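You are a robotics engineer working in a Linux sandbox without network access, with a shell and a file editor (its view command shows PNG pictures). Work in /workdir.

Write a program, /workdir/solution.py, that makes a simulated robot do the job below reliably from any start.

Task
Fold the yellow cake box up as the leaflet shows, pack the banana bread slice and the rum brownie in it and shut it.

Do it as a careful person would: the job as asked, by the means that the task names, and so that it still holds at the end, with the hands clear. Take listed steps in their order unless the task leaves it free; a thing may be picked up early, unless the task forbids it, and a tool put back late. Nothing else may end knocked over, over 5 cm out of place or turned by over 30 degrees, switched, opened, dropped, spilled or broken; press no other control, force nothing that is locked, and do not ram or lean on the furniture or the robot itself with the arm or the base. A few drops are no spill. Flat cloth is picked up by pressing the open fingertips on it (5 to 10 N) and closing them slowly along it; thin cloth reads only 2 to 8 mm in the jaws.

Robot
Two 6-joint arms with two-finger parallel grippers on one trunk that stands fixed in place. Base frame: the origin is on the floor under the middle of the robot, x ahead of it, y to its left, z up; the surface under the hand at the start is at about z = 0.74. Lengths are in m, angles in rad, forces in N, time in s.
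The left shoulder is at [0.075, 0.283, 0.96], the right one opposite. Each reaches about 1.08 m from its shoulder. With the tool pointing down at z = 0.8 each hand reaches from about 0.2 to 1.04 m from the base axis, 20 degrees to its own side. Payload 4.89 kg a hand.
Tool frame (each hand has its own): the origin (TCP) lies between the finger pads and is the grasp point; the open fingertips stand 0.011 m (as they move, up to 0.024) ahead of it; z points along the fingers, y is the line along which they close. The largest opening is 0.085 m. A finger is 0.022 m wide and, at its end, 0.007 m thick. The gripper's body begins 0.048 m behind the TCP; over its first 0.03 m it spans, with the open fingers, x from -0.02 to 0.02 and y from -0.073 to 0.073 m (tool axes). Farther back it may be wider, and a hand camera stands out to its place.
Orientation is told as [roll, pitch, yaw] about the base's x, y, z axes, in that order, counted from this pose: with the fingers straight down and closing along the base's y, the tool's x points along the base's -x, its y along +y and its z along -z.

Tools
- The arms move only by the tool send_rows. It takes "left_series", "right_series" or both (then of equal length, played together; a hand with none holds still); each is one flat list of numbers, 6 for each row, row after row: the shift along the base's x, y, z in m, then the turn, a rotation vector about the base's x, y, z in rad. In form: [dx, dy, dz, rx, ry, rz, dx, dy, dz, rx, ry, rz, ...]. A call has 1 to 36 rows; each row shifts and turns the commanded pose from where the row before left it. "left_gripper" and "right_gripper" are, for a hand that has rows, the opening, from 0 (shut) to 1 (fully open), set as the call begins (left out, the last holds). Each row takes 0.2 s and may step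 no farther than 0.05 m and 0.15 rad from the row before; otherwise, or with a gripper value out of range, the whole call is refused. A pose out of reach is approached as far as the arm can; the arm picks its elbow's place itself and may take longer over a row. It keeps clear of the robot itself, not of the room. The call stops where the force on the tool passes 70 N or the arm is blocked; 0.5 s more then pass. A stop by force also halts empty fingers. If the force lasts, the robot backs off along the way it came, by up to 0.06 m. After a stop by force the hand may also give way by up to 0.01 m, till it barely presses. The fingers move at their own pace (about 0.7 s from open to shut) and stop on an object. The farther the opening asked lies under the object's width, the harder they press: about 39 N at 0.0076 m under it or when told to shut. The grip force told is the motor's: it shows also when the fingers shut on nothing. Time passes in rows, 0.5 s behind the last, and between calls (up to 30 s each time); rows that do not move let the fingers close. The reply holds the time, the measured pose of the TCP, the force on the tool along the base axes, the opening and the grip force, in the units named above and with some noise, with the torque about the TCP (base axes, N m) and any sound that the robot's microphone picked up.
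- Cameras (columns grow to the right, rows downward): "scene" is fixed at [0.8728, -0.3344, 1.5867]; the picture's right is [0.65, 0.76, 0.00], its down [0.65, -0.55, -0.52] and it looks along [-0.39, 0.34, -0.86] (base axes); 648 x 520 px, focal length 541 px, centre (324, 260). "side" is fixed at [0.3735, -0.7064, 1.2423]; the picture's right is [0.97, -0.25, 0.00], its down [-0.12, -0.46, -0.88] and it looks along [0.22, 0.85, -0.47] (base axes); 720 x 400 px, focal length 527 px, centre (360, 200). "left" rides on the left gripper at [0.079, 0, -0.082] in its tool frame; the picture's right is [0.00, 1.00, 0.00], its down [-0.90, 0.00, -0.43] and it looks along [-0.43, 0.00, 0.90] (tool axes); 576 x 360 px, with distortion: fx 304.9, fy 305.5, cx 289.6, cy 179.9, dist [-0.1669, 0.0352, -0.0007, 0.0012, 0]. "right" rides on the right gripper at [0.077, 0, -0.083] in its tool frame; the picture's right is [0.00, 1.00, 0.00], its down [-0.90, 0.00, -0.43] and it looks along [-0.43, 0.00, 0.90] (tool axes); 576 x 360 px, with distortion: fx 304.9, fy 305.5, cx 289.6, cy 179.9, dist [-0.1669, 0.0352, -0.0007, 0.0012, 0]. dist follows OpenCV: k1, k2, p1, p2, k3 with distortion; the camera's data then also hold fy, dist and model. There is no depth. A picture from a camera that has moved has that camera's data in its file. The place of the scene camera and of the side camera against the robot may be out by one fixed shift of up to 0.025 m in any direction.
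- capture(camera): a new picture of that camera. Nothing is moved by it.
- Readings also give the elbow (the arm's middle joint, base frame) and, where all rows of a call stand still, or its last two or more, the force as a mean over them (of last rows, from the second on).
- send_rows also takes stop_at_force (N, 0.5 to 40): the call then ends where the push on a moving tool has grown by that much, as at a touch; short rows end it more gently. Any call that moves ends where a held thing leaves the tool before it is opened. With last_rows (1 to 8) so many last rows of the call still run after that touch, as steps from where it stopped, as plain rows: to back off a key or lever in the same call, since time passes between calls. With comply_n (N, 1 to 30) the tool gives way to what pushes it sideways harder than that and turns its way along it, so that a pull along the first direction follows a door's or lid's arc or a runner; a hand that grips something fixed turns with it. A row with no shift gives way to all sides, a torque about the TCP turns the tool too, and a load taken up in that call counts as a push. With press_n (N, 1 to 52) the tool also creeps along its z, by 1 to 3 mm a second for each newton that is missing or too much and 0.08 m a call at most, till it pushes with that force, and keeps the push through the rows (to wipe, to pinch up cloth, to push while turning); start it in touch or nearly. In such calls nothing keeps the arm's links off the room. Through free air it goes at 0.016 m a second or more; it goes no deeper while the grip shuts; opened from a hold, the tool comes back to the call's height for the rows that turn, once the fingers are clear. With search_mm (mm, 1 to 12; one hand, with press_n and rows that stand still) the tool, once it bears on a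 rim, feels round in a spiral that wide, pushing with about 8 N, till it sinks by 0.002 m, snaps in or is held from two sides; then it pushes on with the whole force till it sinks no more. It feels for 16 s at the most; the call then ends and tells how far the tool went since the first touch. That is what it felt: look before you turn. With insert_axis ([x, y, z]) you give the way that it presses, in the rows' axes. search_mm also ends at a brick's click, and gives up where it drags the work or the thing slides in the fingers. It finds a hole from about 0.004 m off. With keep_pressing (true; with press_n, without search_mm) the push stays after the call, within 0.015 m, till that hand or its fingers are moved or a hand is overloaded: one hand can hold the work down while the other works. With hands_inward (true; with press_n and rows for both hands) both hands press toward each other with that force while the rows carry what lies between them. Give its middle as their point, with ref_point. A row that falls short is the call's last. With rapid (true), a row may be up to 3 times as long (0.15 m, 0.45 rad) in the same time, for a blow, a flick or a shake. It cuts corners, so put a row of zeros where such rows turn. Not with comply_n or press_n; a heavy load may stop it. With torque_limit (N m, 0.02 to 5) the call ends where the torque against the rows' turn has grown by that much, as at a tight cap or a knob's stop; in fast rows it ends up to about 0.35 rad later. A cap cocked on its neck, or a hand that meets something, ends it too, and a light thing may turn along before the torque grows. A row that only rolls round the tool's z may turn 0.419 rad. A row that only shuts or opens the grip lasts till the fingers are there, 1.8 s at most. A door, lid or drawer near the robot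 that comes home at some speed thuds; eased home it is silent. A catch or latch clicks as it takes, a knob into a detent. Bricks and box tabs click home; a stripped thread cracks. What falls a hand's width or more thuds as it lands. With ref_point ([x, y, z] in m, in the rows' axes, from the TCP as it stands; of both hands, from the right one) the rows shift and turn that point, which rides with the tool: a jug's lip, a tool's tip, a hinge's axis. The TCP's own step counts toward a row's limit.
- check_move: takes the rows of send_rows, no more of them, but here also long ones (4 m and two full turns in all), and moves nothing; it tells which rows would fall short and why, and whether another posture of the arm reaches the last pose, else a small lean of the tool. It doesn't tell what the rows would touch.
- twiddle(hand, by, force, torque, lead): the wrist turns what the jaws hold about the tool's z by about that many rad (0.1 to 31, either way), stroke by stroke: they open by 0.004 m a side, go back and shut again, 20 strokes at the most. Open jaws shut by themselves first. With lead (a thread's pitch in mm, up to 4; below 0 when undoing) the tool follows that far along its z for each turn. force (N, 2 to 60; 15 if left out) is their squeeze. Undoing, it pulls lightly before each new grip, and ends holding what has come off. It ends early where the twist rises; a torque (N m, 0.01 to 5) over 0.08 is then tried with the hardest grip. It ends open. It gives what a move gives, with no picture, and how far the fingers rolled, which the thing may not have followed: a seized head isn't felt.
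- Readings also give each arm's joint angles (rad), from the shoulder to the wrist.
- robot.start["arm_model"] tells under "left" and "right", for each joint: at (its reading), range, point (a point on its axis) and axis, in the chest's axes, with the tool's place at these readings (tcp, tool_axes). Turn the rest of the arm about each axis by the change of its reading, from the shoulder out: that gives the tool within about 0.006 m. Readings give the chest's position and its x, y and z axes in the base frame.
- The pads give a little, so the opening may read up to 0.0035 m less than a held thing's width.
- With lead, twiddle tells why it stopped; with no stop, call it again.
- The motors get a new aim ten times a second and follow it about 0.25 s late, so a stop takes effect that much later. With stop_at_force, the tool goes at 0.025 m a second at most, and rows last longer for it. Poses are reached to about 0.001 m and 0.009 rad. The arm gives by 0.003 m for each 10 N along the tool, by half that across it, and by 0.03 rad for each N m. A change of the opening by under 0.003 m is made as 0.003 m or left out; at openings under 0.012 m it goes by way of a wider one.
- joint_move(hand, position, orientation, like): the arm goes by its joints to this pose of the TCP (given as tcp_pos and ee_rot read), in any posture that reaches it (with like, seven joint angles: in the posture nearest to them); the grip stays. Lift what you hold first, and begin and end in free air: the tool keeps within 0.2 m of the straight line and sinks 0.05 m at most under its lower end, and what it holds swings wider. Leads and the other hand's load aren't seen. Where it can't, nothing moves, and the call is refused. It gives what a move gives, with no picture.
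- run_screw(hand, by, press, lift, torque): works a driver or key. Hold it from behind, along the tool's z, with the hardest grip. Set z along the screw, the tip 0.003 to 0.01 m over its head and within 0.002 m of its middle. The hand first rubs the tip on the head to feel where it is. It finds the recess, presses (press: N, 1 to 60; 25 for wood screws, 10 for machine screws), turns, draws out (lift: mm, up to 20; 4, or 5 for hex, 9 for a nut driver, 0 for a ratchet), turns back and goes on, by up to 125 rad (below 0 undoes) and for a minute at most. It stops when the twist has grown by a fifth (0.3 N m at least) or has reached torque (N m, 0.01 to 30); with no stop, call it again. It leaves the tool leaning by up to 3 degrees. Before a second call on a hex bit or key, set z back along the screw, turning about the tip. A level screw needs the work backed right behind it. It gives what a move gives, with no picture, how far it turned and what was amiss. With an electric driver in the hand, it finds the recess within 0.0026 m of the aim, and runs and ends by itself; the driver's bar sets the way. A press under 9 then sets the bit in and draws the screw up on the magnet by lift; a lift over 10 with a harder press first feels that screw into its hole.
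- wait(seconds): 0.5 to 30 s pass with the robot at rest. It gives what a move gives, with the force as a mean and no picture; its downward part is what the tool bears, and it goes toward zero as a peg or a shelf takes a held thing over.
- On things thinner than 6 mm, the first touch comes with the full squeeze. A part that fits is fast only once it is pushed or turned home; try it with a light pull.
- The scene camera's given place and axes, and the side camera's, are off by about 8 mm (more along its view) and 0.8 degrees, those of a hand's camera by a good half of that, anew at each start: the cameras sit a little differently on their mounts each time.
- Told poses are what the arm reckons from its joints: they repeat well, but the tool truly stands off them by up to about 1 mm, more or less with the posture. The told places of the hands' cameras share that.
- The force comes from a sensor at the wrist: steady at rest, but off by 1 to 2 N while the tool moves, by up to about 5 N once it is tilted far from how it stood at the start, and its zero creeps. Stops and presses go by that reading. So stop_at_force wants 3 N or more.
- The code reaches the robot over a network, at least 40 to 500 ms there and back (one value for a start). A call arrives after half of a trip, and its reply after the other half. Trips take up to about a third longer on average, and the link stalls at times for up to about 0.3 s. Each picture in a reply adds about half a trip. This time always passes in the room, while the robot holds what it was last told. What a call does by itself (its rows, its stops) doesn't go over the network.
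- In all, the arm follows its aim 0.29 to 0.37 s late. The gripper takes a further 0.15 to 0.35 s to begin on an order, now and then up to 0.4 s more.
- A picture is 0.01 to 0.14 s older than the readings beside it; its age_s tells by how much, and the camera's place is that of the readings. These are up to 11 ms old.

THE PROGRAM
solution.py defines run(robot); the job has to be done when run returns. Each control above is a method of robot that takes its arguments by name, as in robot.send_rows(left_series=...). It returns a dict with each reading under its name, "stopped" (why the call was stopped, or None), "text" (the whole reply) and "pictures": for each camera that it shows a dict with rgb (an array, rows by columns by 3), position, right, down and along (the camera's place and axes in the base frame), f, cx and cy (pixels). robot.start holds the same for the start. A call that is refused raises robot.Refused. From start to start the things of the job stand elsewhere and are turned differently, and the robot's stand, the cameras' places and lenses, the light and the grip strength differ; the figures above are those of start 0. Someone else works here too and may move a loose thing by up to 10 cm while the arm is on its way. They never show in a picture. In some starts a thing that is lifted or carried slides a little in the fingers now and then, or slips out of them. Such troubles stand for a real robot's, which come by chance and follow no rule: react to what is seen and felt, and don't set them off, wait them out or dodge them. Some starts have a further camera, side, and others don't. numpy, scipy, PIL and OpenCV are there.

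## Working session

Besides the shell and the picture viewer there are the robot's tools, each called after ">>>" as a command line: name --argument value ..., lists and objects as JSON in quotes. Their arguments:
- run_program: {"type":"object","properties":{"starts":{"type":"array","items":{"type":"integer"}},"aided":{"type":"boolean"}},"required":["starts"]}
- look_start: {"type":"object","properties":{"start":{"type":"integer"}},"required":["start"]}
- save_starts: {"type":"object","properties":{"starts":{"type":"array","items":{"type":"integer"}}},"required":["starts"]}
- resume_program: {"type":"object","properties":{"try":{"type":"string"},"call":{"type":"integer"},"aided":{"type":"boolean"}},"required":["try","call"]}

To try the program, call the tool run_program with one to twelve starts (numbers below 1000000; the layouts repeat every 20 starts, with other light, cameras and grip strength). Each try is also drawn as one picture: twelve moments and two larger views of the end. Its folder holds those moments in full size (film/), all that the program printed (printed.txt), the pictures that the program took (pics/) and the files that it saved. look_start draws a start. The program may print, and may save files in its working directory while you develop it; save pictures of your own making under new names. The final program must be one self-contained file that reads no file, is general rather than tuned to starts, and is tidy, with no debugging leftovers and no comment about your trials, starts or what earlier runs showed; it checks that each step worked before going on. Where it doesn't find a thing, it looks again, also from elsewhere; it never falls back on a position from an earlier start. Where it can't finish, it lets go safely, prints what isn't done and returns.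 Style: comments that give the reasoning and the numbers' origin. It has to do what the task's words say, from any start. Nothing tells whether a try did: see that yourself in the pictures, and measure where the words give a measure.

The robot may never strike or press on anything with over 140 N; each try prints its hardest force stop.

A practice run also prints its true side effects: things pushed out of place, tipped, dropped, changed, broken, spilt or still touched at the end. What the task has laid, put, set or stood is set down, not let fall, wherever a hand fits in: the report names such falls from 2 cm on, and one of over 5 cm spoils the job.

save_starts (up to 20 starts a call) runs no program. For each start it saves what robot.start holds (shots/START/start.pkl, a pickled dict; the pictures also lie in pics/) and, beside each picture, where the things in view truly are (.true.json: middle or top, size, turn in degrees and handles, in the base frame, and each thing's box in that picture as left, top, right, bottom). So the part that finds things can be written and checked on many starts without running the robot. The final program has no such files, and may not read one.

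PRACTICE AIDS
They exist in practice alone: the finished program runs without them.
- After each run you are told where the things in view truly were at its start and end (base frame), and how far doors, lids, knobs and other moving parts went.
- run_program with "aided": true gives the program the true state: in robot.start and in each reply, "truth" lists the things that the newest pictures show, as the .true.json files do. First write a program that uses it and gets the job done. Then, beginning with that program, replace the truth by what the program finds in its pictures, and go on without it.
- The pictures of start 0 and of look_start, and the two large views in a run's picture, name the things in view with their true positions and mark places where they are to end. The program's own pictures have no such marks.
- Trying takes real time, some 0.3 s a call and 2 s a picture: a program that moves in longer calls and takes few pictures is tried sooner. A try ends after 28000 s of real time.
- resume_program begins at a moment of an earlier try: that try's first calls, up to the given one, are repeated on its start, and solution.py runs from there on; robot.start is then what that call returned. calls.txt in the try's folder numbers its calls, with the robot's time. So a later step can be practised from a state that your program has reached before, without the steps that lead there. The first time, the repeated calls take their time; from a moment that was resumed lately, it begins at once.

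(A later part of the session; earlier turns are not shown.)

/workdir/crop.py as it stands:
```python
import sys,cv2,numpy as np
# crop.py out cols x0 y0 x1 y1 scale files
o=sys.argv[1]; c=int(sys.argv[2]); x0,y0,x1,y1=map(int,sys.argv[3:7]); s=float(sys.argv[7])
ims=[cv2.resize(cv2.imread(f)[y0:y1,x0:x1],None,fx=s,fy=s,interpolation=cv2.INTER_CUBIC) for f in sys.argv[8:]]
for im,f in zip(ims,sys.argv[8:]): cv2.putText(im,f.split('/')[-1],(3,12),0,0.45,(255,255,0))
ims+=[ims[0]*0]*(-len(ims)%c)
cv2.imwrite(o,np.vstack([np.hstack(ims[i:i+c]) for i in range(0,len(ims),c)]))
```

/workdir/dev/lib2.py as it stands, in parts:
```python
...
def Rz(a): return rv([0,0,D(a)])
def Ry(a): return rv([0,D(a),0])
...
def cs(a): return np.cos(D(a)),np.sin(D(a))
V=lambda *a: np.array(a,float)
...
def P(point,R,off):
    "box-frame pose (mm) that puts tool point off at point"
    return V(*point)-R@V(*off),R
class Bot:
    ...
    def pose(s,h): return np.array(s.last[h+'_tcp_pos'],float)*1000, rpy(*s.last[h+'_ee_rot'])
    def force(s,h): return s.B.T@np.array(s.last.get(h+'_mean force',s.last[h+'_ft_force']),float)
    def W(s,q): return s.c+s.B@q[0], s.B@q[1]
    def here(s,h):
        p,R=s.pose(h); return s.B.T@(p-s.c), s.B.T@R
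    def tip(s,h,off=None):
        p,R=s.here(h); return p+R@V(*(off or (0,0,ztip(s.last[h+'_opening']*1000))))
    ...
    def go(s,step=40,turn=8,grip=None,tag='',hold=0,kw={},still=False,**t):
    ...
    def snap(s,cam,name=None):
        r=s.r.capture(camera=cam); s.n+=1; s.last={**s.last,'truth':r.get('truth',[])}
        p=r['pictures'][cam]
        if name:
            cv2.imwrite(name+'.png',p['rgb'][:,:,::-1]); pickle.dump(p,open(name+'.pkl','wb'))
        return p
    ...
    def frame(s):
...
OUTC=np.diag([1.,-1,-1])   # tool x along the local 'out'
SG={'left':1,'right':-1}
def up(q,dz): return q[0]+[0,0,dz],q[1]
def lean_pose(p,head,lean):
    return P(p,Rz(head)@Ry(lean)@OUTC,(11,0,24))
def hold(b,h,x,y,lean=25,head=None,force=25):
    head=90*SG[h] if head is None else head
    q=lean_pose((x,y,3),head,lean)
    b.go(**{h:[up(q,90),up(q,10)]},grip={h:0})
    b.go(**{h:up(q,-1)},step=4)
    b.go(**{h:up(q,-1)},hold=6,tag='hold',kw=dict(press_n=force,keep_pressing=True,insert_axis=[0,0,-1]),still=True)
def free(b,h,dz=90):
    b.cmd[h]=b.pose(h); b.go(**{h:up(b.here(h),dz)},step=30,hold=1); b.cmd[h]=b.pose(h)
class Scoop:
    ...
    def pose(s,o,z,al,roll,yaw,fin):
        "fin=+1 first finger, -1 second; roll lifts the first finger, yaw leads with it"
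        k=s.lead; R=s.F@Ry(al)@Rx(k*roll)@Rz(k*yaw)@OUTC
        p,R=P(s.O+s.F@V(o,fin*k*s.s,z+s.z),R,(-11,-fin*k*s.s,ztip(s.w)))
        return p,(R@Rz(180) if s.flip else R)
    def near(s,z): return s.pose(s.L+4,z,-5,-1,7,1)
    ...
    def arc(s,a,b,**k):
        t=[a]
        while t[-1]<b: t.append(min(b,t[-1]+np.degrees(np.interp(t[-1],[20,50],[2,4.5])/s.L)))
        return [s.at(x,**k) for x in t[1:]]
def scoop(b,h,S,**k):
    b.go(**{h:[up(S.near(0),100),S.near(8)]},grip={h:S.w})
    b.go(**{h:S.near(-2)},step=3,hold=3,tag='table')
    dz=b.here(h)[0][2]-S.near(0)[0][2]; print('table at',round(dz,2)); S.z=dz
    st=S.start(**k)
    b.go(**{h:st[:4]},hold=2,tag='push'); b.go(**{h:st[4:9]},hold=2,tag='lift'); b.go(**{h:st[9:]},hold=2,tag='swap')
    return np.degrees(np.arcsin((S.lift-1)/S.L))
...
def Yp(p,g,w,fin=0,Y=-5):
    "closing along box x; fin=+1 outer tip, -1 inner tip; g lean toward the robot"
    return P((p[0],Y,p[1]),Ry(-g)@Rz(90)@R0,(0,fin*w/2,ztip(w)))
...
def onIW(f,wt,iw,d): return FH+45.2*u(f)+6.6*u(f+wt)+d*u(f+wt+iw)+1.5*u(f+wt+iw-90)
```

>>> resume_program --try "017_start7" --call 106 --aided true

```text
start 7: the program ran to its end; ended at 388 s after 27 calls; force stops 0; side effects: cake box is still touched; cake box inner is still touched; picture: runs/028_start7/film.png
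truly, at the start (base frame, m): yellow cake box middle [0.56, -0.007, 0.741], turned -87.0 degrees; banana bread slice middle [0.641, 0.279, 0.757], turned -108.0 degrees; yellow cake box inside top [0.562, -0.006, 0.743], turned -87.0 degrees; rum brownie middle [0.61, -0.298, 0.758], turned 121.0 degrees; white cake board middle [0.61, -0.298, 0.744], turned 117.0 degrees; yellow cake box right back ear middle [0.659, -0.111, 0.741], turned to 0.0 degrees (shut 90.0, open 0.0); yellow cake box right side middle [0.566, -0.116, 0.741], turned to 0.0 degrees (shut 90.0, open 0.0); yellow cake box right lid wing middle [0.751, -0.096, 0.741], turned to 0.0 degrees (shut 90.0, open 0.0); yellow cake box right front ear middle [0.469, -0.12, 0.741], turned to -0.0 degrees (shut 90.0, open 0.0); yellow cake box left side middle [0.555, 0.102, 0.741], turned to 0.0 degrees (shut 90.0, open 0.0); yellow cake box left front ear middle [0.458, 0.098, 0.741], turned to -0.0 degrees (shut 90.0, open 0.0); yellow cake box left back ear middle [0.649, 0.107, 0.741], turned to 0.0 degrees (shut 90.0, open 0.0); green cake board middle [0.641, 0.279, 0.744], turned -104.0 degrees; yellow cake box back wall middle [0.655, -0.002, 0.741], turned to -0.0 degrees (shut 90.0, open 0.0); yellow cake box front wall middle [0.466, -0.011, 0.741], turned to -0.0 degrees (shut 90.0, open 0.0); yellow cake box lid middle [0.743, 0.002, 0.741], turned to 0.0 degrees (shut 90.0, open 0.0)
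truly, at the end (base frame, m): yellow cake box middle [0.566, -0.006, 0.741], turned -87.0 degrees; banana bread slice middle [0.641, 0.279, 0.757], turned -108.0 degrees; yellow cake box inside top [0.568, -0.006, 0.743], turned -87.0 degrees; rum brownie middle [0.61, -0.298, 0.758], turned 121.0 degrees; yellow cake box wall top middle [0.497, -0.01, 0.79], turned to 9.4 degrees (shut 90.0, open 0.0); yellow cake box inner wall middle [0.52, -0.009, 0.79], turned to 87.6 degrees (shut 90.0, open 0.0); yellow cake box front wall middle [0.496, -0.01, 0.764], turned to 91.9 degrees (shut 90.0, open 0.0); yellow cake box left back ear middle [0.629, 0.062, 0.768], turned to 93.3 degrees (shut 90.0, open 0.0); yellow cake box right front ear middle [0.506, -0.072, 0.769], turned to 98.9 degrees (shut 90.0, open 0.0); yellow cake box back wall middle [0.66, -0.001, 0.741], turned to 0.0 degrees (shut 90.0, open 0.0); yellow cake box left front ear middle [0.502, 0.053, 0.768], turned to 104.3 degrees (shut 90.0, open 0.0); yellow cake box left side middle [0.561, 0.084, 0.764], turned to 80.6 degrees (shut 90.0, open 0.0); yellow cake box right back ear middle [0.636, -0.068, 0.768], turned to 93.5 degrees (shut 90.0, open 0.0); yellow cake box right side middle [0.571, -0.096, 0.764], turned to 79.9 degrees (shut 90.0, open 0.0); yellow cake box lid middle [0.749, 0.004, 0.741], turned to -0.0 degrees (shut 90.0, open 0.0); yellow cake box left lid wing middle [0.747, 0.103, 0.741], turned to 0.0 degrees (shut 90.0, open 0.0)
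truly, parts that move: yellow cake box right back ear turns from 90 (shut) to 0 (open) degrees: 0 at the start, 0 to 93.5 on the way, 93.5 at the end; yellow cake box right side turns from 90 (shut) to 0 (open) degrees: 0 at the start, 0 to 79.9 on the way, 79.9 at the end; yellow cake box right lid wing turns from 90 (shut) to 0 (open) degrees: 0 at the start, 0 to 0 on the way, 0 at the end; yellow cake box right front ear turns from 90 (shut) to 0 (open) degrees: -0 at the start, -0 to 99.5 on the way, 98.9 at the end; yellow cake box left side turns from 90 (shut) to 0 (open) degrees: 0 at the start, 0 to 80.6 on the way, 80.6 at the end; yellow cake box left front ear turns from 90 (shut) to 0 (open) degrees: -0 at the start, -0 to 104.4 on the way, 104.3 at the end; yellow cake box left back ear turns from 90 (shut) to 0 (open) degrees: 0 at the start, 0 to 93.3 on the way, 93.3 at the end; yellow cake box back wall turns from 90 (shut) to 0 (open) degrees: -0 at the start, -0 to -0 on the way, 0 at the end
frame [565.3  -6.  740. ] 3.1
[7] hold l tip=(30 2 7) e=(-0.1 0.1 0.3) F=(-6.9 0.7 21.2) op=0/23 | FW=45 IW=1 LBE=93 LFE=80 LS=72 RBE=94 RFE=79 RS=75 WT=1
[10] shut r tip=(-114 -6 44) e=(0.1 -0.6 -0.4) F=(2.6 1.3 -2.8) op=4/0 | 
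[11] f30 a85 r tip=(-117 -5 38) e=(0.2 -0.1 2.1) F=(0.3 0.8 5.2) op=6/5 | FW=33 IW=32 WT=14
[12] f18 a105 r tip=(-119 -5 27) e=(-0.2 -0.4 1.6) F=(-0.4 1.2 6.0) op=5/4 | FW=20 IW=69 WT=12
[13] f14 a115 r tip=(-119 -5 23) e=(0.2 -0.2 1.4) F=(-1.8 -1.2 5.4) op=4/3 | FW=16 IW=85 WT=11
[14] f14 a122 r tip=(-119 -5 24) e=(-0.6 -0.1 3.3) F=(-3.2 -0.1 6.6) op=5/1 STOP stopped in row 6 (right hand): the held thing left the tool; the commanded pose is now the measured one | FW=23 IW=87 WT=9
[16] back r tip=(-110 -5 43) e=(0.3 -0.2 -1.1) F=(1.2 -0.2 0.0) op=4/0 | FW=42 IW=47 WT=1
[17] open r tip=(-110 -5 46) e=(0.1 0.3 -0.5) F=(0.6 -0.3 0.9) op=46/0 | 
[18] out r tip=(-109 -5 102) e=(-0.4 0.4 -0.2) F=(0.9 -1.0 0.8) op=46/0 | 
[19] behind r tip=(-143 -6 44) e=(-0.0 -1.1 0.3) F=(1.9 1.6 -3.7) op=46/0 | 
[20] 45,0,50 r tip=(-122 -5 56) e=(0.2 -0.2 -0.1) F=(1.8 1.8 -2.9) op=45/0 | FW=48
[21] 58,2,56 r tip=(-101 -5 61) e=(0.6 -0.3 0.3) F=(1.4 1.2 -2.7) op=46/0 | FW=62 IW=51 RFE=80
[22] 70,4,62 r tip=(-82 -5 60) e=(0.3 -0.5 0.5) F=(1.3 1.1 -2.3) op=46/0 | FW=72 IW=59 LFE=83 RFE=83 WT=4
[23] 80,6,68 r tip=(-67 -5 54) e=(-0.0 -0.0 -0.0) F=(1.8 0.1 -1.0) op=46/0 | FW=80 IW=67 LFE=86 RFE=86 WT=5
[24] 88,8,72 r tip=(-58 -5 51) e=(-0.1 -0.1 1.5) F=(0.9 -0.0 0.4) op=46/1 | FW=88 IW=69 LFE=96 RFE=93
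[25] 89,12,88 r tip=(-56 -5 47) e=(2.0 0.0 5.5) F=(4.0 -2.6 15.5) op=48/7 | FW=92 IW=76 LFE=104 LS=75 RFE=100 RS=76 WT=6
[26] 89,25,90 r tip=(-57 -5 44) e=(2.4 0.3 6.8) F=(2.3 -2.6 18.5) op=47/6 | IW=87 LS=80 RS=80 WT=9
```

```bash
cd /workdir && tail -3 runs/028_start7/calls.txt && cat > dev/e17.py <<'E'
def run(robot):
    b=Bot(robot); b.snap('side'); b.frame()
    w=45
    I=lambda f,wt,iw,g,d=34: Yp(onIW(f,wt,iw,d),g,w,-1)
    b.cmd['right']=b.W(I(89,25,90,8))
    for f,wt,iw,g in ((89,33,90,3),(89,42,90,0),(89,50,90,0),(89,60,90,0)):
        b.go(right=I(f,wt,iw,g),step=5,turn=4,hold=2,tag=f'{f},{wt},{iw}')
        if np.linalg.norm(b.force('right'))>45: break
    b.snap('side','s1')
    for w,z in ((30,20),(20,16),(10,14),(0,14)):
        b.go(right=Yp((-73+max(w,9.6)/2,z),0,w),step=3,grip={'right':w},hold=4,tag=f'w{w}')
        if np.linalg.norm(b.force('right'))>45: break
    b.snap('side','s2')
    print(b.last['text'][-300:])
    b.go(right=Yp((-68,14),0,25),grip={'right':25},hold=4,tag='open')
    b.go(right=Yp((-68,90),0,25),hold=2,tag='out')
    b.snap('side','s3')
E
cat dev/lib2.py dev/e17.py > solution.py
```

```text
131 385.2 s send_rows
132 387.2 s send_rows
133 387.4 s capture
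```

>>> resume_program --try "028_start7" --call 133 --aided true

```text
start 7: the program ran to its end; ended at 408 s after 14 calls; force stops 0; side effects: cake box is still touched; picture: runs/029_start7/film.png
truly, at the start (base frame, m): yellow cake box middle [0.56, -0.007, 0.741], turned -87.0 degrees; banana bread slice middle [0.641, 0.279, 0.757], turned -108.0 degrees; yellow cake box inside top [0.562, -0.006, 0.743], turned -87.0 degrees; rum brownie middle [0.61, -0.298, 0.758], turned 121.0 degrees; white cake board middle [0.61, -0.298, 0.744], turned 117.0 degrees; yellow cake box right back ear middle [0.659, -0.111, 0.741], turned to 0.0 degrees (shut 90.0, open 0.0); yellow cake box right side middle [0.566, -0.116, 0.741], turned to 0.0 degrees (shut 90.0, open 0.0); yellow cake box right lid wing middle [0.751, -0.096, 0.741], turned to 0.0 degrees (shut 90.0, open 0.0); yellow cake box right front ear middle [0.469, -0.12, 0.741], turned to -0.0 degrees (shut 90.0, open 0.0); yellow cake box left side middle [0.555, 0.102, 0.741], turned to 0.0 degrees (shut 90.0, open 0.0); yellow cake box left front ear middle [0.458, 0.098, 0.741], turned to -0.0 degrees (shut 90.0, open 0.0); yellow cake box left back ear middle [0.649, 0.107, 0.741], turned to 0.0 degrees (shut 90.0, open 0.0); green cake board middle [0.641, 0.279, 0.744], turned -104.0 degrees; yellow cake box back wall middle [0.655, -0.002, 0.741], turned to -0.0 degrees (shut 90.0, open 0.0); yellow cake box front wall middle [0.466, -0.011, 0.741], turned to -0.0 degrees (shut 90.0, open 0.0); yellow cake box lid middle [0.743, 0.002, 0.741], turned to 0.0 degrees (shut 90.0, open 0.0)
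truly, at the end (base frame, m): yellow cake box middle [0.566, -0.006, 0.741], turned -87.0 degrees; banana bread slice middle [0.641, 0.279, 0.757], turned -108.0 degrees; yellow cake box inside top [0.568, -0.006, 0.743], turned -87.0 degrees; rum brownie middle [0.61, -0.298, 0.758], turned 121.0 degrees; yellow cake box inner wall middle [0.486, -0.01, 0.793], turned to 71.9 degrees (shut 90.0, open 0.0); yellow cake box left back ear middle [0.629, 0.064, 0.769], turned to 93.3 degrees (shut 90.0, open 0.0); yellow cake box back wall middle [0.66, -0.001, 0.742], turned to 0.0 degrees (shut 90.0, open 0.0); yellow cake box wall top middle [0.466, -0.011, 0.78], turned to 30.1 degrees (shut 90.0, open 0.0); yellow cake box left side middle [0.561, 0.085, 0.764], turned to 76.7 degrees (shut 90.0, open 0.0); yellow cake box right back ear middle [0.636, -0.068, 0.768], turned to 93.5 degrees (shut 90.0, open 0.0); yellow cake box front wall middle [0.481, -0.011, 0.759], turned to 51.8 degrees (shut 90.0, open 0.0); yellow cake box right front ear middle [0.496, -0.073, 0.769], turned to 79.2 degrees (shut 90.0, open 0.0); yellow cake box right side middle [0.571, -0.097, 0.764], turned to 79.4 degrees (shut 90.0, open 0.0); yellow cake box left front ear middle [0.49, 0.054, 0.77], turned to 79.5 degrees (shut 90.0, open 0.0); yellow cake box lid middle [0.749, 0.003, 0.742], turned to -0.0 degrees (shut 90.0, open 0.0); yellow cake box left lid wing middle [0.747, 0.102, 0.742], turned to 0.0 degrees (shut 90.0, open 0.0)
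truly, parts that move: yellow cake box right back ear turns from 90 (shut) to 0 (open) degrees: 0 at the start, 0 to 93.5 on the way, 93.5 at the end; yellow cake box right side turns from 90 (shut) to 0 (open) degrees: 0 at the start, 0 to 87.7 on the way, 79.4 at the end; yellow cake box right lid wing turns from 90 (shut) to 0 (open) degrees: 0 at the start, 0 to 0 on the way, 0 at the end; yellow cake box right front ear turns from 90 (shut) to 0 (open) degrees: -0 at the start, -0 to 99.5 on the way, 79.2 at the end; yellow cake box left side turns from 90 (shut) to 0 (open) degrees: 0 at the start, 0 to 87.7 on the way, 76.7 at the end; yellow cake box left front ear turns from 90 (shut) to 0 (open) degrees: -0 at the start, -0 to 104.4 on the way, 79.5 at the end; yellow cake box left back ear turns from 90 (shut) to 0 (open) degrees: 0 at the start, 0 to 93.3 on the way, 93.3 at the end; yellow cake box back wall turns from 90 (shut) to 0 (open) degrees: -0 at the start, -0 to -0 on the way, 0 at the end
frame [566.3  -6.1 740. ] 3.13
[2] 89,33,90 r tip=(-60 -5 41) e=(1.2 0.3 6.0) F=(4.4 -2.5 20.1) op=46/2 | FW=91 IW=99 LBE=93 LFE=100 LS=84 RBE=94 RFE=93 RS=82 WT=10
[3] 89,42,90 r tip=(-63 -5 34) e=(0.4 0.2 3.0) F=(3.1 -1.5 10.6) op=46/3 | IW=109 LFE=91 LS=82 RFE=91 WT=14
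[4] 89,50,90 r tip=(-66 -5 30) e=(0.4 0.2 3.6) F=(3.9 -1.9 13.4) op=46/3 | IW=112 RS=83 WT=18
[5] 89,60,90 r tip=(-69 -5 25) e=(1.2 0.3 3.0) F=(3.9 -1.6 12.7) op=46/2 | FW=89 IW=114 LFE=90 LS=84 RFE=90 RS=84 WT=25
[7] w30 r tip=(-58 -5 19) e=(-0.5 0.2 -1.1) F=(1.3 -0.6 5.0) op=31/1 | IW=116 WT=27
[8] w20 r tip=(-63 -5 16) e=(0.2 -0.0 -0.2) F=(4.4 -0.7 6.6) op=21/4 | FW=90 IW=123 LS=87 RS=87 WT=34
[9] w10 r tip=(-68 -5 12) e=(-0.3 0.1 -2.0) F=(5.7 -0.4 1.9) op=10/7 | IW=121 LS=88 RS=88 WT=57
[10] w0 r tip=(-69 -5 12) e=(-0.4 0.1 -1.9) F=(3.1 -0.6 0.6) op=9/31 | WT=58
t_grip_force: 30.7
right_joint angles: [0.517, 0.571, 0.0, 1.869, 2.435, 1.566, -1.107]
right_elbow: [0.2561, -0.3, 1.3179]
right joints allow a turn about the tool's z of: [4.014, -1.92]
chest position: [-0.0006, 0.0001, 0.9599]
chest axes: [[1.0, 0.0, 0.0005], [0.0, 1.0, 0.0], [-0.0005, 0.0, 1.0]]
[12] open r tip=(-68 -5 15) e=(0.2 -0.3 0.8) F=(2.8 0.3 0.3) op=25/1 | FW=89 IW=115 WT=48
[13] out r tip=(-69 -5 89) e=(-0.8 0.3 -0.5) F=(0.4 -0.8 0.6) op=25/0 | FW=52 IW=72 LFE=80 LS=77 RFE=79 RS=79 WT=30
```

```bash
cd /workdir
cat > dev/e18.py <<'E'
def run(robot):
    b=Bot(robot); b.snap('side'); b.frame()
    b.cmd['right']=b.pose('right'); z=b.tip('right')[2]
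    for dz in (4,8,12,16,20):
        q=Yp((-68.2,z-dz),0,10)
        if not b.go(right=q,step=2,hold=3,tag=f'd{dz}'): break
        if np.linalg.norm(b.force('right'))>55 or b.tip('right')[2]<4.5: break
    b.snap('side','s2')
    b.go(right=Yp((-68,14),0,25),grip={'right':25},hold=4,tag='open')
    b.go(right=Yp((-68,90),0,25),hold=2,tag='out')
    b.snap('side','s3')
E
cat dev/lib2.py dev/e18.py > solution.py; tail -8 runs/029_start7/calls.txt
```

```text
140 396.4 s send_rows
141 398.6 s send_rows
142 401.8 s send_rows
143 403.8 s send_rows
144 403.9 s capture
145 405.8 s send_rows
146 407.4 s send_rows
147 407.6 s capture
```

>>> resume_program --try "029_start7" --call 143 --aided true

```text
start 7: the program ran to its end; ended at 417 s after 10 calls; force stops 0; side effects: cake box is still touched; picture: runs/030_start7/film.png
truly, at the start (base frame, m): yellow cake box middle [0.56, -0.007, 0.741], turned -87.0 degrees; banana bread slice middle [0.641, 0.279, 0.757], turned -108.0 degrees; yellow cake box inside top [0.562, -0.006, 0.743], turned -87.0 degrees; rum brownie middle [0.61, -0.298, 0.758], turned 121.0 degrees; white cake board middle [0.61, -0.298, 0.744], turned 117.0 degrees; yellow cake box right back ear middle [0.659, -0.111, 0.741], turned to 0.0 degrees (shut 90.0, open 0.0); yellow cake box right side middle [0.566, -0.116, 0.741], turned to 0.0 degrees (shut 90.0, open 0.0); yellow cake box right lid wing middle [0.751, -0.096, 0.741], turned to 0.0 degrees (shut 90.0, open 0.0); yellow cake box right front ear middle [0.469, -0.12, 0.741], turned to -0.0 degrees (shut 90.0, open 0.0); yellow cake box left side middle [0.555, 0.102, 0.741], turned to 0.0 degrees (shut 90.0, open 0.0); yellow cake box left front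 ear middle [0.458, 0.098, 0.741], turned to -0.0 degrees (shut 90.0, open 0.0); yellow cake box left back ear middle [0.649, 0.107, 0.741], turned to 0.0 degrees (shut 90.0, open 0.0); green cake board middle [0.641, 0.279, 0.744], turned -104.0 degrees; yellow cake box back wall middle [0.655, -0.002, 0.741], turned to -0.0 degrees (shut 90.0, open 0.0); yellow cake box front wall middle [0.466, -0.011, 0.741], turned to -0.0 degrees (shut 90.0, open 0.0); yellow cake box lid middle [0.743, 0.002, 0.741], turned to 0.0 degrees (shut 90.0, open 0.0)
truly, at the end (base frame, m): yellow cake box middle [0.566, -0.006, 0.741], turned -87.0 degrees; banana bread slice middle [0.641, 0.279, 0.757], turned -108.0 degrees; yellow cake box inside top [0.568, -0.006, 0.743], turned -87.0 degrees; rum brownie middle [0.61, -0.298, 0.758], turned 121.0 degrees; yellow cake box inner wall middle [0.487, -0.01, 0.792], turned to 71.7 degrees (shut 90.0, open 0.0); yellow cake box left back ear middle [0.63, 0.064, 0.769], turned to 93.3 degrees (shut 90.0, open 0.0); yellow cake box back wall middle [0.661, -0.001, 0.741], turned to 0.0 degrees (shut 90.0, open 0.0); yellow cake box wall top middle [0.467, -0.011, 0.78], turned to 34.0 degrees (shut 90.0, open 0.0); yellow cake box left side middle [0.562, 0.085, 0.764], turned to 77.1 degrees (shut 90.0, open 0.0); yellow cake box right back ear middle [0.636, -0.068, 0.768], turned to 93.5 degrees (shut 90.0, open 0.0); yellow cake box front wall middle [0.481, -0.011, 0.759], turned to 51.7 degrees (shut 90.0, open 0.0); yellow cake box right front ear middle [0.496, -0.073, 0.769], turned to 79.1 degrees (shut 90.0, open 0.0); yellow cake box right side middle [0.571, -0.097, 0.764], turned to 79.4 degrees (shut 90.0, open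 0.0); yellow cake box left front ear middle [0.49, 0.054, 0.77], turned to 80.1 degrees (shut 90.0, open 0.0); yellow cake box lid middle [0.749, 0.003, 0.742], turned to -0.0 degrees (shut 90.0, open 0.0); yellow cake box left lid wing middle [0.747, 0.102, 0.742], turned to 0.0 degrees (shut 90.0, open 0.0)
truly, parts that move: yellow cake box right back ear turns from 90 (shut) to 0 (open) degrees: 0 at the start, 0 to 93.5 on the way, 93.5 at the end; yellow cake box right side turns from 90 (shut) to 0 (open) degrees: 0 at the start, 0 to 87.9 on the way, 79.4 at the end; yellow cake box right lid wing turns from 90 (shut) to 0 (open) degrees: 0 at the start, 0 to 0 on the way, 0 at the end; yellow cake box right front ear turns from 90 (shut) to 0 (open) degrees: -0 at the start, -0 to 99 on the way, 79.1 at the end; yellow cake box left side turns from 90 (shut) to 0 (open) degrees: 0 at the start, 0 to 87.9 on the way, 77.1 at the end; yellow cake box left front ear turns from 90 (shut) to 0 (open) degrees: -0 at the start, -0 to 104.3 on the way, 80.1 at the end; yellow cake box left back ear turns from 90 (shut) to 0 (open) degrees: 0 at the start, 0 to 93.3 on the way, 93.3 at the end; yellow cake box back wall turns from 90 (shut) to 0 (open) degrees: -0 at the start, -0 to -0 on the way, 0 at the end
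frame [566.3  -6.4 740. ] 2.94
[2] d4 r tip=(-69 -5 12) e=(-0.3 0.2 4.0) F=(1.1 -2.1 9.4) op=9/31 | FW=91 IW=121 LBE=93 LFE=90 LS=88 RBE=94 RFE=90 RS=88 WT=59
[3] d8 r tip=(-69 -5 12) e=(-0.3 0.2 7.9) F=(-1.3 -3.6 19.0) op=9/30 | 
[4] d12 r tip=(-68 -5 12) e=(-0.3 0.3 11.8) F=(-3.7 -5.1 28.6) op=9/31 | IW=120 WT=60
[5] d16 r tip=(-68 -5 12) e=(-0.2 0.3 15.7) F=(-5.5 -6.1 36.1) op=9/31 | 
[6] d20 r tip=(-68 -5 9) e=(-0.1 0.3 17.2) F=(-6.3 -5.2 39.6) op=9/31 | IW=118 WT=62
[8] open r tip=(-68 -6 14) e=(-0.3 -0.8 0.4) F=(2.4 -1.2 -0.3) op=25/1 | FW=89 IW=113 WT=51
[9] out r tip=(-68 -5 90) e=(-0.3 0.2 -0.1) F=(0.8 -0.7 0.5) op=25/0 | FW=52 IW=72 LFE=80 LS=77 RFE=79 RS=79 WT=34
```

```bash
cd /workdir && cat > dev/e19.py <<'E'
def run(robot):
    b=Bot(robot); b.snap('side'); b.frame()
    b.go(right=Yp((-66,14),0,14),step=3,grip={'right':14},hold=4,tag='w14')
    free(b,'left',75)
    q=lean_pose((-68,62,54),90,38)
    b.go(left=[up(q,30),up(q,6)],tag='above')
    b.snap('side','s1')
    b.go(left=up(q,-2),step=3,hold=2,tag='touch')
    for F in (25,38,50):
        b.go(left=up(q,-1),hold=7,tag=f'press{F}',kw=dict(press_n=F,keep_pressing=True,insert_axis=[0,0,-1]),still=True)
    b.go(right=Yp((-68.2,14),0,10),grip={'right':0},hold=4,tag='w0')
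    b.snap('side','s2')
    b.go(right=Yp((-68,14),0,25),grip={'right':25},hold=4,tag='open')
    free(b,'left',60)
    b.go(right=Yp((-68,90),0,25),hold=2,tag='out')
    b.snap('side','s3')
E
cat dev/lib2.py dev/e19.py > solution.py
```

```text
(no output)
```

>>> resume_program --try "029_start7" --call 141 --aided true

```text
start 7: the program ran to its end; ended at 424 s after 15 calls; force stops 0; side effects: none; picture: runs/031_start7/film.png
truly, at the start (base frame, m): yellow cake box middle [0.56, -0.007, 0.741], turned -87.0 degrees; banana bread slice middle [0.641, 0.279, 0.757], turned -108.0 degrees; yellow cake box inside top [0.562, -0.006, 0.743], turned -87.0 degrees; rum brownie middle [0.61, -0.298, 0.758], turned 121.0 degrees; white cake board middle [0.61, -0.298, 0.744], turned 117.0 degrees; yellow cake box right back ear middle [0.659, -0.111, 0.741], turned to 0.0 degrees (shut 90.0, open 0.0); yellow cake box right side middle [0.566, -0.116, 0.741], turned to 0.0 degrees (shut 90.0, open 0.0); yellow cake box right lid wing middle [0.751, -0.096, 0.741], turned to 0.0 degrees (shut 90.0, open 0.0); yellow cake box right front ear middle [0.469, -0.12, 0.741], turned to -0.0 degrees (shut 90.0, open 0.0); yellow cake box left side middle [0.555, 0.102, 0.741], turned to 0.0 degrees (shut 90.0, open 0.0); yellow cake box left front ear middle [0.458, 0.098, 0.741], turned to -0.0 degrees (shut 90.0, open 0.0); yellow cake box left back ear middle [0.649, 0.107, 0.741], turned to 0.0 degrees (shut 90.0, open 0.0); green cake board middle [0.641, 0.279, 0.744], turned -104.0 degrees; yellow cake box back wall middle [0.655, -0.002, 0.741], turned to -0.0 degrees (shut 90.0, open 0.0); yellow cake box front wall middle [0.466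, -0.011, 0.741], turned to -0.0 degrees (shut 90.0, open 0.0); yellow cake box lid middle [0.743, 0.002, 0.741], turned to 0.0 degrees (shut 90.0, open 0.0)
truly, at the end (base frame, m): yellow cake box middle [0.567, -0.006, 0.742], turned -87.0 degrees; banana bread slice middle [0.641, 0.279, 0.757], turned -108.0 degrees; yellow cake box inside top [0.569, -0.006, 0.743], turned -87.0 degrees; rum brownie middle [0.61, -0.298, 0.758], turned 121.0 degrees; yellow cake box wall top middle [0.498, -0.009, 0.786], turned to 92.0 degrees (shut 90.0, open 0.0); yellow cake box left front ear middle [0.496, 0.049, 0.764], turned to 89.6 degrees (shut 90.0, open 0.0); yellow cake box front wall middle [0.495, -0.009, 0.764], turned to 89.4 degrees (shut 90.0, open 0.0); yellow cake box inner wall middle [0.502, -0.009, 0.764], turned to 87.1 degrees (shut 90.0, open 0.0); yellow cake box right front ear middle [0.501, -0.067, 0.764], turned to 89.6 degrees (shut 90.0, open 0.0); yellow cake box left side middle [0.562, 0.081, 0.764], turned to 89.7 degrees (shut 90.0, open 0.0); yellow cake box right side middle [0.571, -0.092, 0.764], turned to 89.7 degrees (shut 90.0, open 0.0); yellow cake box left back ear middle [0.63, 0.059, 0.764], turned to 93.2 degrees (shut 90.0, open 0.0); yellow cake box right back ear middle [0.637, -0.064, 0.764], turned to 93.4 degrees (shut 90.0, open 0.0); yellow cake box back wall middle [0.661, -0.001, 0.742], turned to -0.1 degrees (shut 90.0, open 0.0); yellow cake box lid middle [0.75, 0.004, 0.741], turned to 0.0 degrees (shut 90.0, open 0.0); yellow cake box left lid wing middle [0.748, 0.103, 0.742], turned to 0.0 degrees (shut 90.0, open 0.0)
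truly, parts that move: yellow cake box right back ear turns from 90 (shut) to 0 (open) degrees: 0 at the start, 0 to 93.5 on the way, 93.4 at the end; yellow cake box right side turns from 90 (shut) to 0 (open) degrees: 0 at the start, 0 to 89.7 on the way, 89.7 at the end; yellow cake box right lid wing turns from 90 (shut) to 0 (open) degrees: 0 at the start, 0 to 0.1 on the way, 0.1 at the end; yellow cake box right front ear turns from 90 (shut) to 0 (open) degrees: -0 at the start, -0 to 99 on the way, 89.6 at the end; yellow cake box left side turns from 90 (shut) to 0 (open) degrees: 0 at the start, 0 to 89.7 on the way, 89.7 at the end; yellow cake box left front ear turns from 90 (shut) to 0 (open) degrees: -0 at the start, -0 to 104.3 on the way, 89.6 at the end; yellow cake box left back ear turns from 90 (shut) to 0 (open) degrees: 0 at the start, 0 to 93.3 on the way, 93.2 at the end; yellow cake box back wall turns from 90 (shut) to 0 (open) degrees: -0 at the start, -0.1 to 0.4 on the way, -0.1 at the end
frame [566.3  -6.3 740. ] 2.95
[2] w14 r tip=(-65 -5 13) e=(0.6 0.3 -1.5) F=(3.2 -0.1 4.6) op=16/5 STOP stopped in row 6 (right hand): the held thing left the tool; the commanded pose is now the measured one | FW=90 IW=122 LBE=93 LFE=90 LS=87 RBE=94 RFE=90 RS=87 WT=46
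[4] above l tip=(-67 54 67) e=(0.7 0.2 0.5) F=(-1.9 -1.1 -0.9) op=0/24 | WT=47
[6] touch l tip=(-68 53 59) e=(0.2 -0.6 0.1) F=(-3.1 -1.7 0.5) op=0/23 | 
[7] press25 l tip=(-66 53 56) e=(1.5 -0.4 -4.3) F=(-2.9 -2.0 20.1) op=0/22 | IW=100 LS=88 RS=88 WT=72
[8] press38 l tip=(-66 53 56) e=(1.5 -0.3 -4.5) F=(-4.9 -0.7 36.3) op=0/23 | 
[9] press50 l tip=(-66 52 55) e=(1.8 -0.4 -5.0) F=(-7.8 1.1 48.2) op=0/23 | 
[10] w0 r tip=(-68 -5 13) e=(-0.0 -0.0 -1.1) F=(5.7 2.3 -2.5) op=9/26 | IW=103 WT=78
[12] open r tip=(-68 -5 14) e=(0.1 -0.4 0.5) F=(1.0 -0.4 0.4) op=25/0 | IW=87 LS=90 RS=90 WT=94 heard: click, click
[14] out r tip=(-68 -5 90) e=(0.3 -0.4 0.2) F=(0.8 -0.9 0.7) op=25/0 | FW=89 WT=92
```

```bash
cd /workdir
python3 crop.py v/a.png 2 190 130 510 330 3 runs/031_start7/s2.png runs/031_start7/s3.png; tail -2 runs/031_start7/calls.txt; python3 - <<'E'
import json
for s in (0,7):
  for c in ('scene','side','left','right'):
    try: T=json.load(open(f'/workdir/shots/{s}/pics/000_{c}.true.json'))['things']
    except Exception as e: continue
    for t in T:
        if any(k in t['name'] for k in ('flap','wing','lid')): print(s,c,{k:v for k,v in t.items() if k!='box'})
E
```

```text
155 423.5 s send_rows
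156 423.7 s capture
0 scene {'name': 'yellow cake box right lid wing', 'centre': [0.674, -0.1, 0.741], 'handles': [[0.685, -0.112, 0.741]], 'moves': 'turns', 'axis': [-1.0, 0.01, 0.0], 'pivot': [0.672, -0.083, 0.741], 'now': 0.0, 'shut_open': [90.0, 0.0]}
0 scene {'name': 'yellow cake box left lid wing', 'centre': [0.677, 0.098, 0.741], 'handles': [[0.687, 0.11, 0.741]], 'moves': 'turns', 'axis': [1.0, -0.01, 0.0], 'pivot': [0.674, 0.081, 0.741], 'now': 0.0, 'shut_open': [90.0, 0.0]}
0 side {'name': 'yellow cake box right lid wing', 'centre': [0.674, -0.1, 0.741], 'handles': [[0.685, -0.112, 0.741]], 'moves': 'turns', 'axis': [-1.0, 0.01, 0.0], 'pivot': [0.672, -0.083, 0.741], 'now': 0.0, 'shut_open': [90.0, 0.0]}
0 side {'name': 'yellow cake box left lid wing', 'centre': [0.677, 0.098, 0.741], 'handles': [[0.687, 0.11, 0.741]], 'moves': 'turns', 'axis': [1.0, -0.01, 0.0], 'pivot': [0.674, 0.081, 0.741], 'now': 0.0, 'shut_open': [90.0, 0.0]}
0 left {'name': 'yellow cake box right lid wing', 'centre': [0.674, -0.1, 0.741], 'handles': [[0.685, -0.112, 0.741]], 'moves': 'turns', 'axis': [-1.0, 0.01, 0.0], 'pivot': [0.672, -0.083, 0.741], 'now': 0.0, 'shut_open': [90.0, 0.0]}
0 left {'name': 'yellow cake box left lid wing', 'centre': [0.677, 0.098, 0.741], 'handles': [[0.687, 0.11, 0.741]], 'moves': 'turns', 'axis': [1.0, -0.01, 0.0], 'pivot': [0.674, 0.081, 0.741], 'now': 0.0, 'shut_open': [90.0, 0.0]}
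0 right {'name': 'yellow cake box right lid wing', 'centre': [0.674, -0.1, 0.741], 'handles': [[0.685, -0.112, 0.741]], 'moves': 'turns', 'axis': [-1.0, 0.01, 0.0], 'pivot': [0.672, -0.083, 0.741], 'now': 0.0, 'shut_open': [90.0, 0.0]}
0 right {'name': 'yellow cake box left lid wing', 'centre': [0.677, 0.098, 0.741], 'handles': [[0.687, 0.11, 0.741]], 'moves': 'turns', 'axis': [1.0, -0.01, 0.0], 'pivot': [0.674, 0.081, 0.741], 'now': 0.0, 'shut_open': [90.0, 0.0]}
7 scene {'name': 'yellow cake box right lid wing', 'centre': [0.751, -0.096, 0.741], 'handles': [[0.762, -0.108, 0.741]], 'moves': 'turns', 'axis': [-1.0, -0.05, 0.0], 'pivot': [0.747, -0.079, 0.741], 'now': 0.0, 'shut_open': [90.0, 0.0]}
7 scene {'name': 'yellow cake box lid', 'centre': [0.743, 0.002, 0.741], 'moves': 'turns', 'axis': [0.05, -1.0, 0.0], 'pivot': [0.677, -0.001, 0.741], 'now': 0.0, 'shut_open': [90.0, 0.0]}
7 side {'name': 'yellow cake box right lid wing', 'centre': [0.751, -0.096, 0.741], 'handles': [[0.762, -0.108, 0.741]], 'moves': 'turns', 'axis': [-1.0, -0.05, 0.0], 'pivot': [0.747, -0.079, 0.741], 'now': 0.0, 'shut_open': [90.0, 0.0]}
7 side {'name': 'yellow cake box lid', 'centre': [0.743, 0.002, 0.741], 'moves': 'turns', 'axis': [0.05, -1.0, 0.0], 'pivot': [0.677, -0.001, 0.741], 'now': 0.0, 'shut_open': [90.0, 0.0]}
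7 left {'name': 'yellow cake box right lid wing', 'centre': [0.751, -0.096, 0.741], 'handles': [[0.762, -0.108, 0.741]], 'moves': 'turns', 'axis': [-1.0, -0.05, 0.0], 'pivot': [0.747, -0.079, 0.741], 'now': 0.0, 'shut_open': [90.0, 0.0]}
7 left {'name': 'yellow cake box lid', 'centre': [0.743, 0.002, 0.741], 'moves': 'turns', 'axis': [0.05, -1.0, 0.0], 'pivot': [0.677, -0.001, 0.741], 'now': 0.0, 'shut_open': [90.0, 0.0]}
7 right {'name': 'yellow cake box right lid wing', 'centre': [0.751, -0.096, 0.741], 'handles': [[0.762, -0.108, 0.741]], 'moves': 'turns', 'axis': [-1.0, -0.05, 0.0], 'pivot': [0.747, -0.079, 0.741], 'now': 0.0, 'shut_open': [90.0, 0.0]}
7 right {'name': 'yellow cake box lid', 'centre': [0.743, 0.002, 0.741], 'moves': 'turns', 'axis': [0.05, -1.0, 0.0], 'pivot': [0.677, -0.001, 0.741], 'now': 0.0, 'shut_open': [90.0, 0.0]}
```

View /workdir/v/a.png

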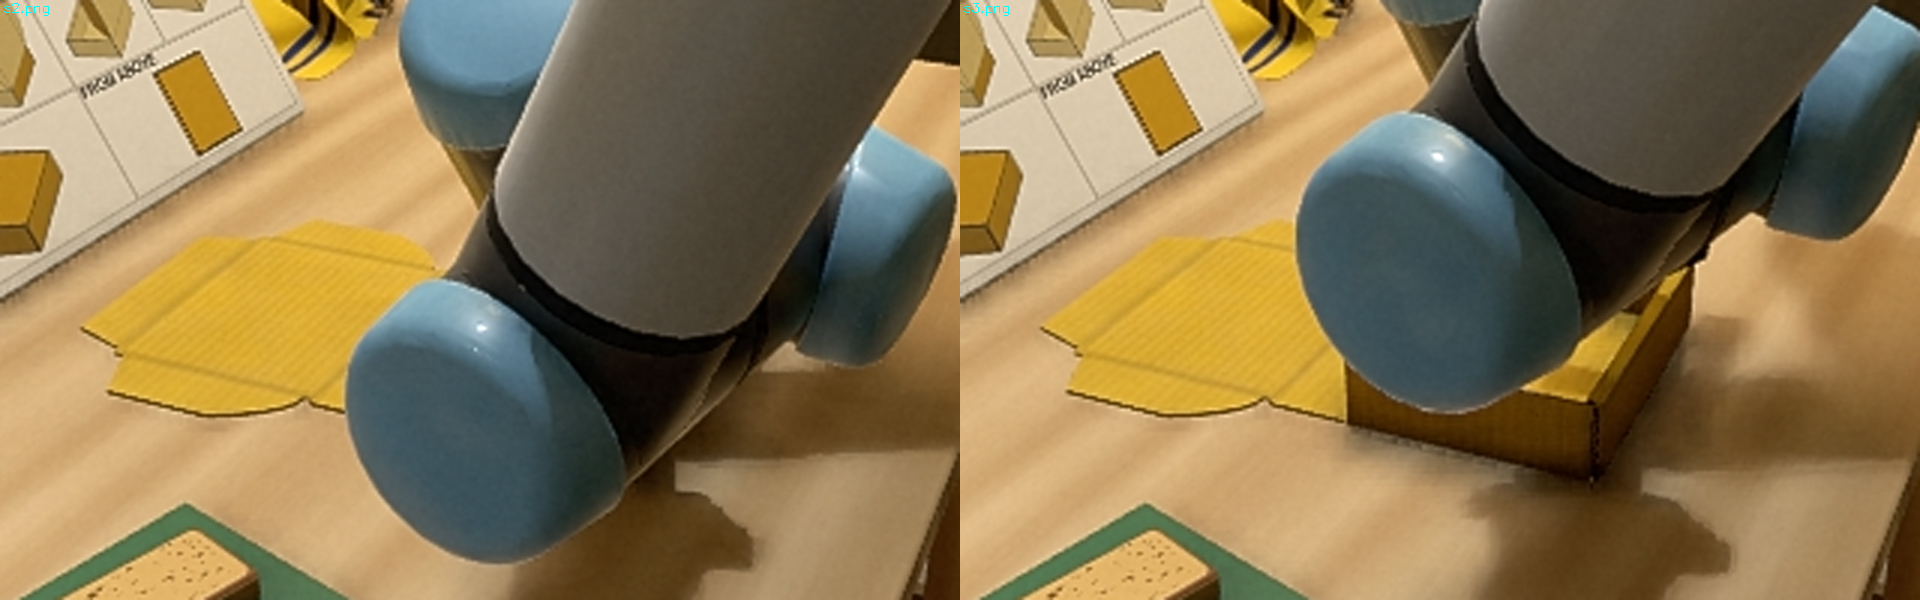

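```bash
cd /workdir && cat dev/e5.py dev/e7.py; cat runs/016_start7/printed.txt | cut -c1-200; cat runs/017_start7/printed.txt | cut -c1-200
```

```text
def run(robot):
    b=Bot(robot); b.frame(); b.snap('side')
    S=Scoop(-90,(0,-86.5,0),45.5)
    b.go(right=up(S.near(0),120),left=up(lean_pose((0,25,3),90,25),120),grip={'left':0,'right':50})
    hold(b,'left',0,25)
    t=scoop(b,'right',S)
    for e in (15,30,45,60,80,100):
        b.go(right=S.arc(t,e),hold=2,tag=f'arc{e}'); t=e
    print('left',b.force('left'),b.tip('left',(11,0,24)))
    for e in (108,114,120):
        b.go(right=S.at(t-35),step=4,hold=2,tag='rel')
        b.go(right=S.arc(t-35,e),hold=2,tag=f'arc{e}'); t=e
    b.go(right=S.at(t-35),step=4,hold=2,tag='rel')
    print(b.last['text'][:1500])
    b.snap('side','side'); b.snap('right','r')
def run(robot):
    b=Bot(robot); b.snap('side'); b.snap('scene'); b.frame(); b.snap('side')
    S=Scoop(90,(0,86.5,0),45.5,lead=-1)
    free(b,'right'); free(b,'left')
    b.go(left=up(S.near(0),120),right=up(lean_pose((0,-15,3),-90,20),120),grip={'right':0,'left':50})
    hold(b,'right',0,-15,20)
    t=scoop(b,'left',S)
    A=lambda:print('   set',b.tr('yellow cake box left side')['now'])
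    b.go(left=S.arc(t,130),hold=1,tag='arc')
    back=lambda:(b.go(left=S.arc(55,130)[::-2]+[S.at(55)],hold=2),A())
    fw=lambda:b.go(left=S.arc(55,130)[::-2][::-1],hold=1,tag='fw')
    back()
    for w in (30,30):
        fw(); robot.wait(seconds=w); back()
    for k in range(4):
        fw(); back()
    b.snap('side','side')
frame [561.8  -6.3 740. ] 2.79
[9] hold r tip=(-0 -5 6) e=(-0.3 0.0 -0.0) F=(-4.2 -2.0 21.3) op=0/23 | RBE=-1 RFE=-1 RS=79
[11] table l tip=(2 150 1) e=(0.9 -0.1 1.7) F=(-0.3 0.1 4.9) op=50/0 | 
table at -0.35
[12] push l tip=(2 146 2) e=(0.6 2.6 0.8) F=(0.3 10.3 3.1) op=50/0 | 
[13] lift l tip=(2 145 4) e=(0.8 2.5 -0.2) F=(2.2 7.3 0.8) op=50/0 | LS=7
[14] swap l tip=(-1 144 3) e=(0.5 2.2 0.6) F=(0.6 7.5 2.9) op=50/0 | 
[15] arc l tip=(1 77 28) e=(0.6 0.6 0.8) F=(-0.8 3.2 2.9) op=50/0 | LS=128
   set 65.8
[17] fw l tip=(0 77 27) e=(0.2 0.3 0.3) F=(-0.5 3.3 0.6) op=50/0 | LS=129
   set 76.3
[19] fw l tip=(1 77 28) e=(0.6 0.6 0.8) F=(0.3 1.9 2.7) op=50/0 | LS=128
   set 76.3
[21] fw l tip=(-0 77 27) e=(-0.3 0.4 0.1) F=(-0.5 2.6 1.5) op=50/0 | LS=129
   set 76.4
[23] fw l tip=(0 77 28) e=(0.4 0.5 0.5) F=(-0.3 3.4 0.9) op=50/0 | 
   set 76.4
[25] fw l tip=(0 77 28) e=(0.5 0.9 0.9) F=(-0.4 2.9 1.4) op=50/0 | LS=128
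   set 76.4
[27] fw l tip=(-0 76 28) e=(-0.1 0.2 1.0) F=(0.0 2.1 1.5) op=50/0 | 
   set 76.4
frame [562.8  -6.  740. ] 2.85
[5] ear l tip=(-43 61 14) e=(-0.0 -0.2 0.3) F=(-0.3 -0.7 -0.1) op=0/25 | LFE=152 LS=73 RBE=-1 RFE=-1 RS=79
[6] rel l tip=(-99 68 73) e=(0.4 -0.2 -0.6) F=(-0.3 0.0 0.1) op=0/24 | LFE=80
[8] ear l tip=(41 63 15) e=(-0.4 -0.5 0.5) F=(0.4 -0.5 0.8) op=0/25 | LBE=156
[9] rel l tip=(99 69 74) e=(-0.0 0.4 -0.1) F=(0.3 0.2 -0.2) op=0/24 | LBE=93
[14] hold l tip=(1 14 6) e=(1.1 -0.3 0.2) F=(-6.3 1.3 21.3) op=0/23 | 
[16] ear r tip=(42 -63 14) e=(0.6 -0.2 0.1) F=(1.8 -0.0 1.0) op=0/26 | RBE=157 RS=74
[17] rel r tip=(99 -68 74) e=(-0.3 0.1 -0.4) F=(1.0 -0.3 0.2) op=0/25 | RBE=94
[19] ear r tip=(-44 -61 14) e=(-0.4 0.1 0.0) F=(0.4 0.3 0.9) op=0/26 | RFE=151 RS=76
[20] rel r tip=(-99 -69 74) e=(-0.2 -0.6 0.3) F=(0.7 -0.4 0.1) op=0/25 | RFE=79
[24] table r tip=(-182 -1 1) e=(-0.3 0.4 1.6) F=(-0.8 -2.2 7.4) op=30/1 | 
table at -0.42
[25] push r tip=(-179 -2 1) e=(-3.8 -0.0 0.8) F=(-8.8 -0.8 6.5) op=30/0 | 
[26] lift r tip=(-177 -2 4) e=(-2.7 -0.7 0.3) F=(-8.5 -2.6 5.0) op=30/1 | FW=2 IW=2 WT=2 box=[ 2. -0. -0.],0,0
[27] swap r tip=(-177 2 2) e=(-2.6 0.1 0.4) F=(-6.2 0.1 5.4) op=30/0 | box=[ 2. -0. -0.],0,0
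[28] arc15 r tip=(-170 1 13) e=(-1.4 -0.1 -0.8) F=(-2.4 0.9 -1.1) op=30/0 | FW=10 IW=5 WT=5 box=[ 2. -0. -0.],0,0
[29] arc30 r tip=(-159 -0 37) e=(0.5 -0.2 0.5) F=(-0.7 0.4 -1.2) op=30/0 | FW=20 IW=9 WT=11 box=[ 2. -0. -0.],0,0
[30] arc45 r tip=(-147 0 57) e=(0.2 0.1 -0.5) F=(0.5 0.7 -2.4) op=30/0 | FW=34 box=[ 2. -0. -0.],0,0
[31] arc60 r tip=(-126 -0 69) e=(0.4 -0.3 0.4) F=(0.2 -0.9 -1.3) op=30/0 | FW=50 IW=8 WT=9 box=[ 2. -0. -0.],0,0
[32] arc80 r tip=(-98 1 79) e=(-0.7 0.4 0.2) F=(0.3 0.6 -1.0) op=30/0 | FW=72 IW=7 LFE=83 RFE=84 RS=75 WT=8 box=[ 2. -0. -0.],0,0
[33] arc95 r tip=(-76 -0 80) e=(0.1 -0.2 -0.4) F=(-0.1 0.1 -0.5) op=30/0 | FW=88 IW=6 LFE=89 RFE=89 WT=7 box=[ 2. -0. -0.],0,0
```

```bash
cd /workdir && cat >> dev/lib2.py <<'E'
def flatten(b,h,S,r=30,end=172,wait=10):
    R=S.F@Ry(5)@OUTC
    def q(t,do=0):
        c,s=cs(t); p,Q=P(S.O+S.F@V(r*c+1.5*s+do,0,1.5+r*s-1.5*c),R,(-11,0,24)); return p,(Q@Rz(180) if S.flip else Q)
    b.go(**{h:q(80,25)},grip={h:0},hold=2,step=10)
    b.go(**{h:[q(t) for t in np.linspace(85,end,14)]},step=6,hold=2,tag='flat')
    if wait: b.last={**b.last,**b.r.wait(seconds=wait)}
    b.go(**{h:[q(t) for t in np.linspace(end,85,6)[1:]]+[q(80,15),up(q(80,15),70)]},hold=1,step=20,tag='rel')
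E
cat > dev/e20.py <<'E'
def run(robot):
    b=Bot(robot); b.snap('side'); b.frame()
    b.go(right=up(b.here('right'),60),left=up(b.here('left'),30))
    for h,o in (('right','left'),('left','right')):
        sg=SG[h]; S=Scoop(90*sg,(195,82*sg,0),38,w=30,lead=-sg)
        b.go(**{h:up(S.near(0),130),o:up(lean_pose((185,-20*sg,3),-90*sg,22),130)},grip={h:30,o:0})
        hold(b,o,185,-20*sg,22)
        t=scoop(b,h,S)
        b.go(**{h:S.arc(t,100)},hold=1,tag='arc')
        b.go(**{h:S.arc(40,100)[::-2]},hold=1,tag='back')
        flatten(b,h,S)
        free(b,o,110)
        b.snap('side','s'+h)
    S=Scoop(0,(249.6,0,0),36.4,w=30,flip=True)
    b.go(right=up(S.near(0),130),left=up(lean_pose((175,15,3),90,22),130),grip={'right':30})
    hold(b,'left',175,15,22)
    t=scoop(b,'right',S)
    b.go(right=S.arc(t,100),hold=1,tag='arc')
    b.go(right=S.arc(35,100)[::-2],hold=1,tag='back')
    b.go(right=up(b.here('right'),80)); free(b,'left',110)
    b.snap('side','s3'); b.snap('scene','s4')
E
cat dev/lib2.py dev/e20.py > solution.py
```

```text
(no output)
```

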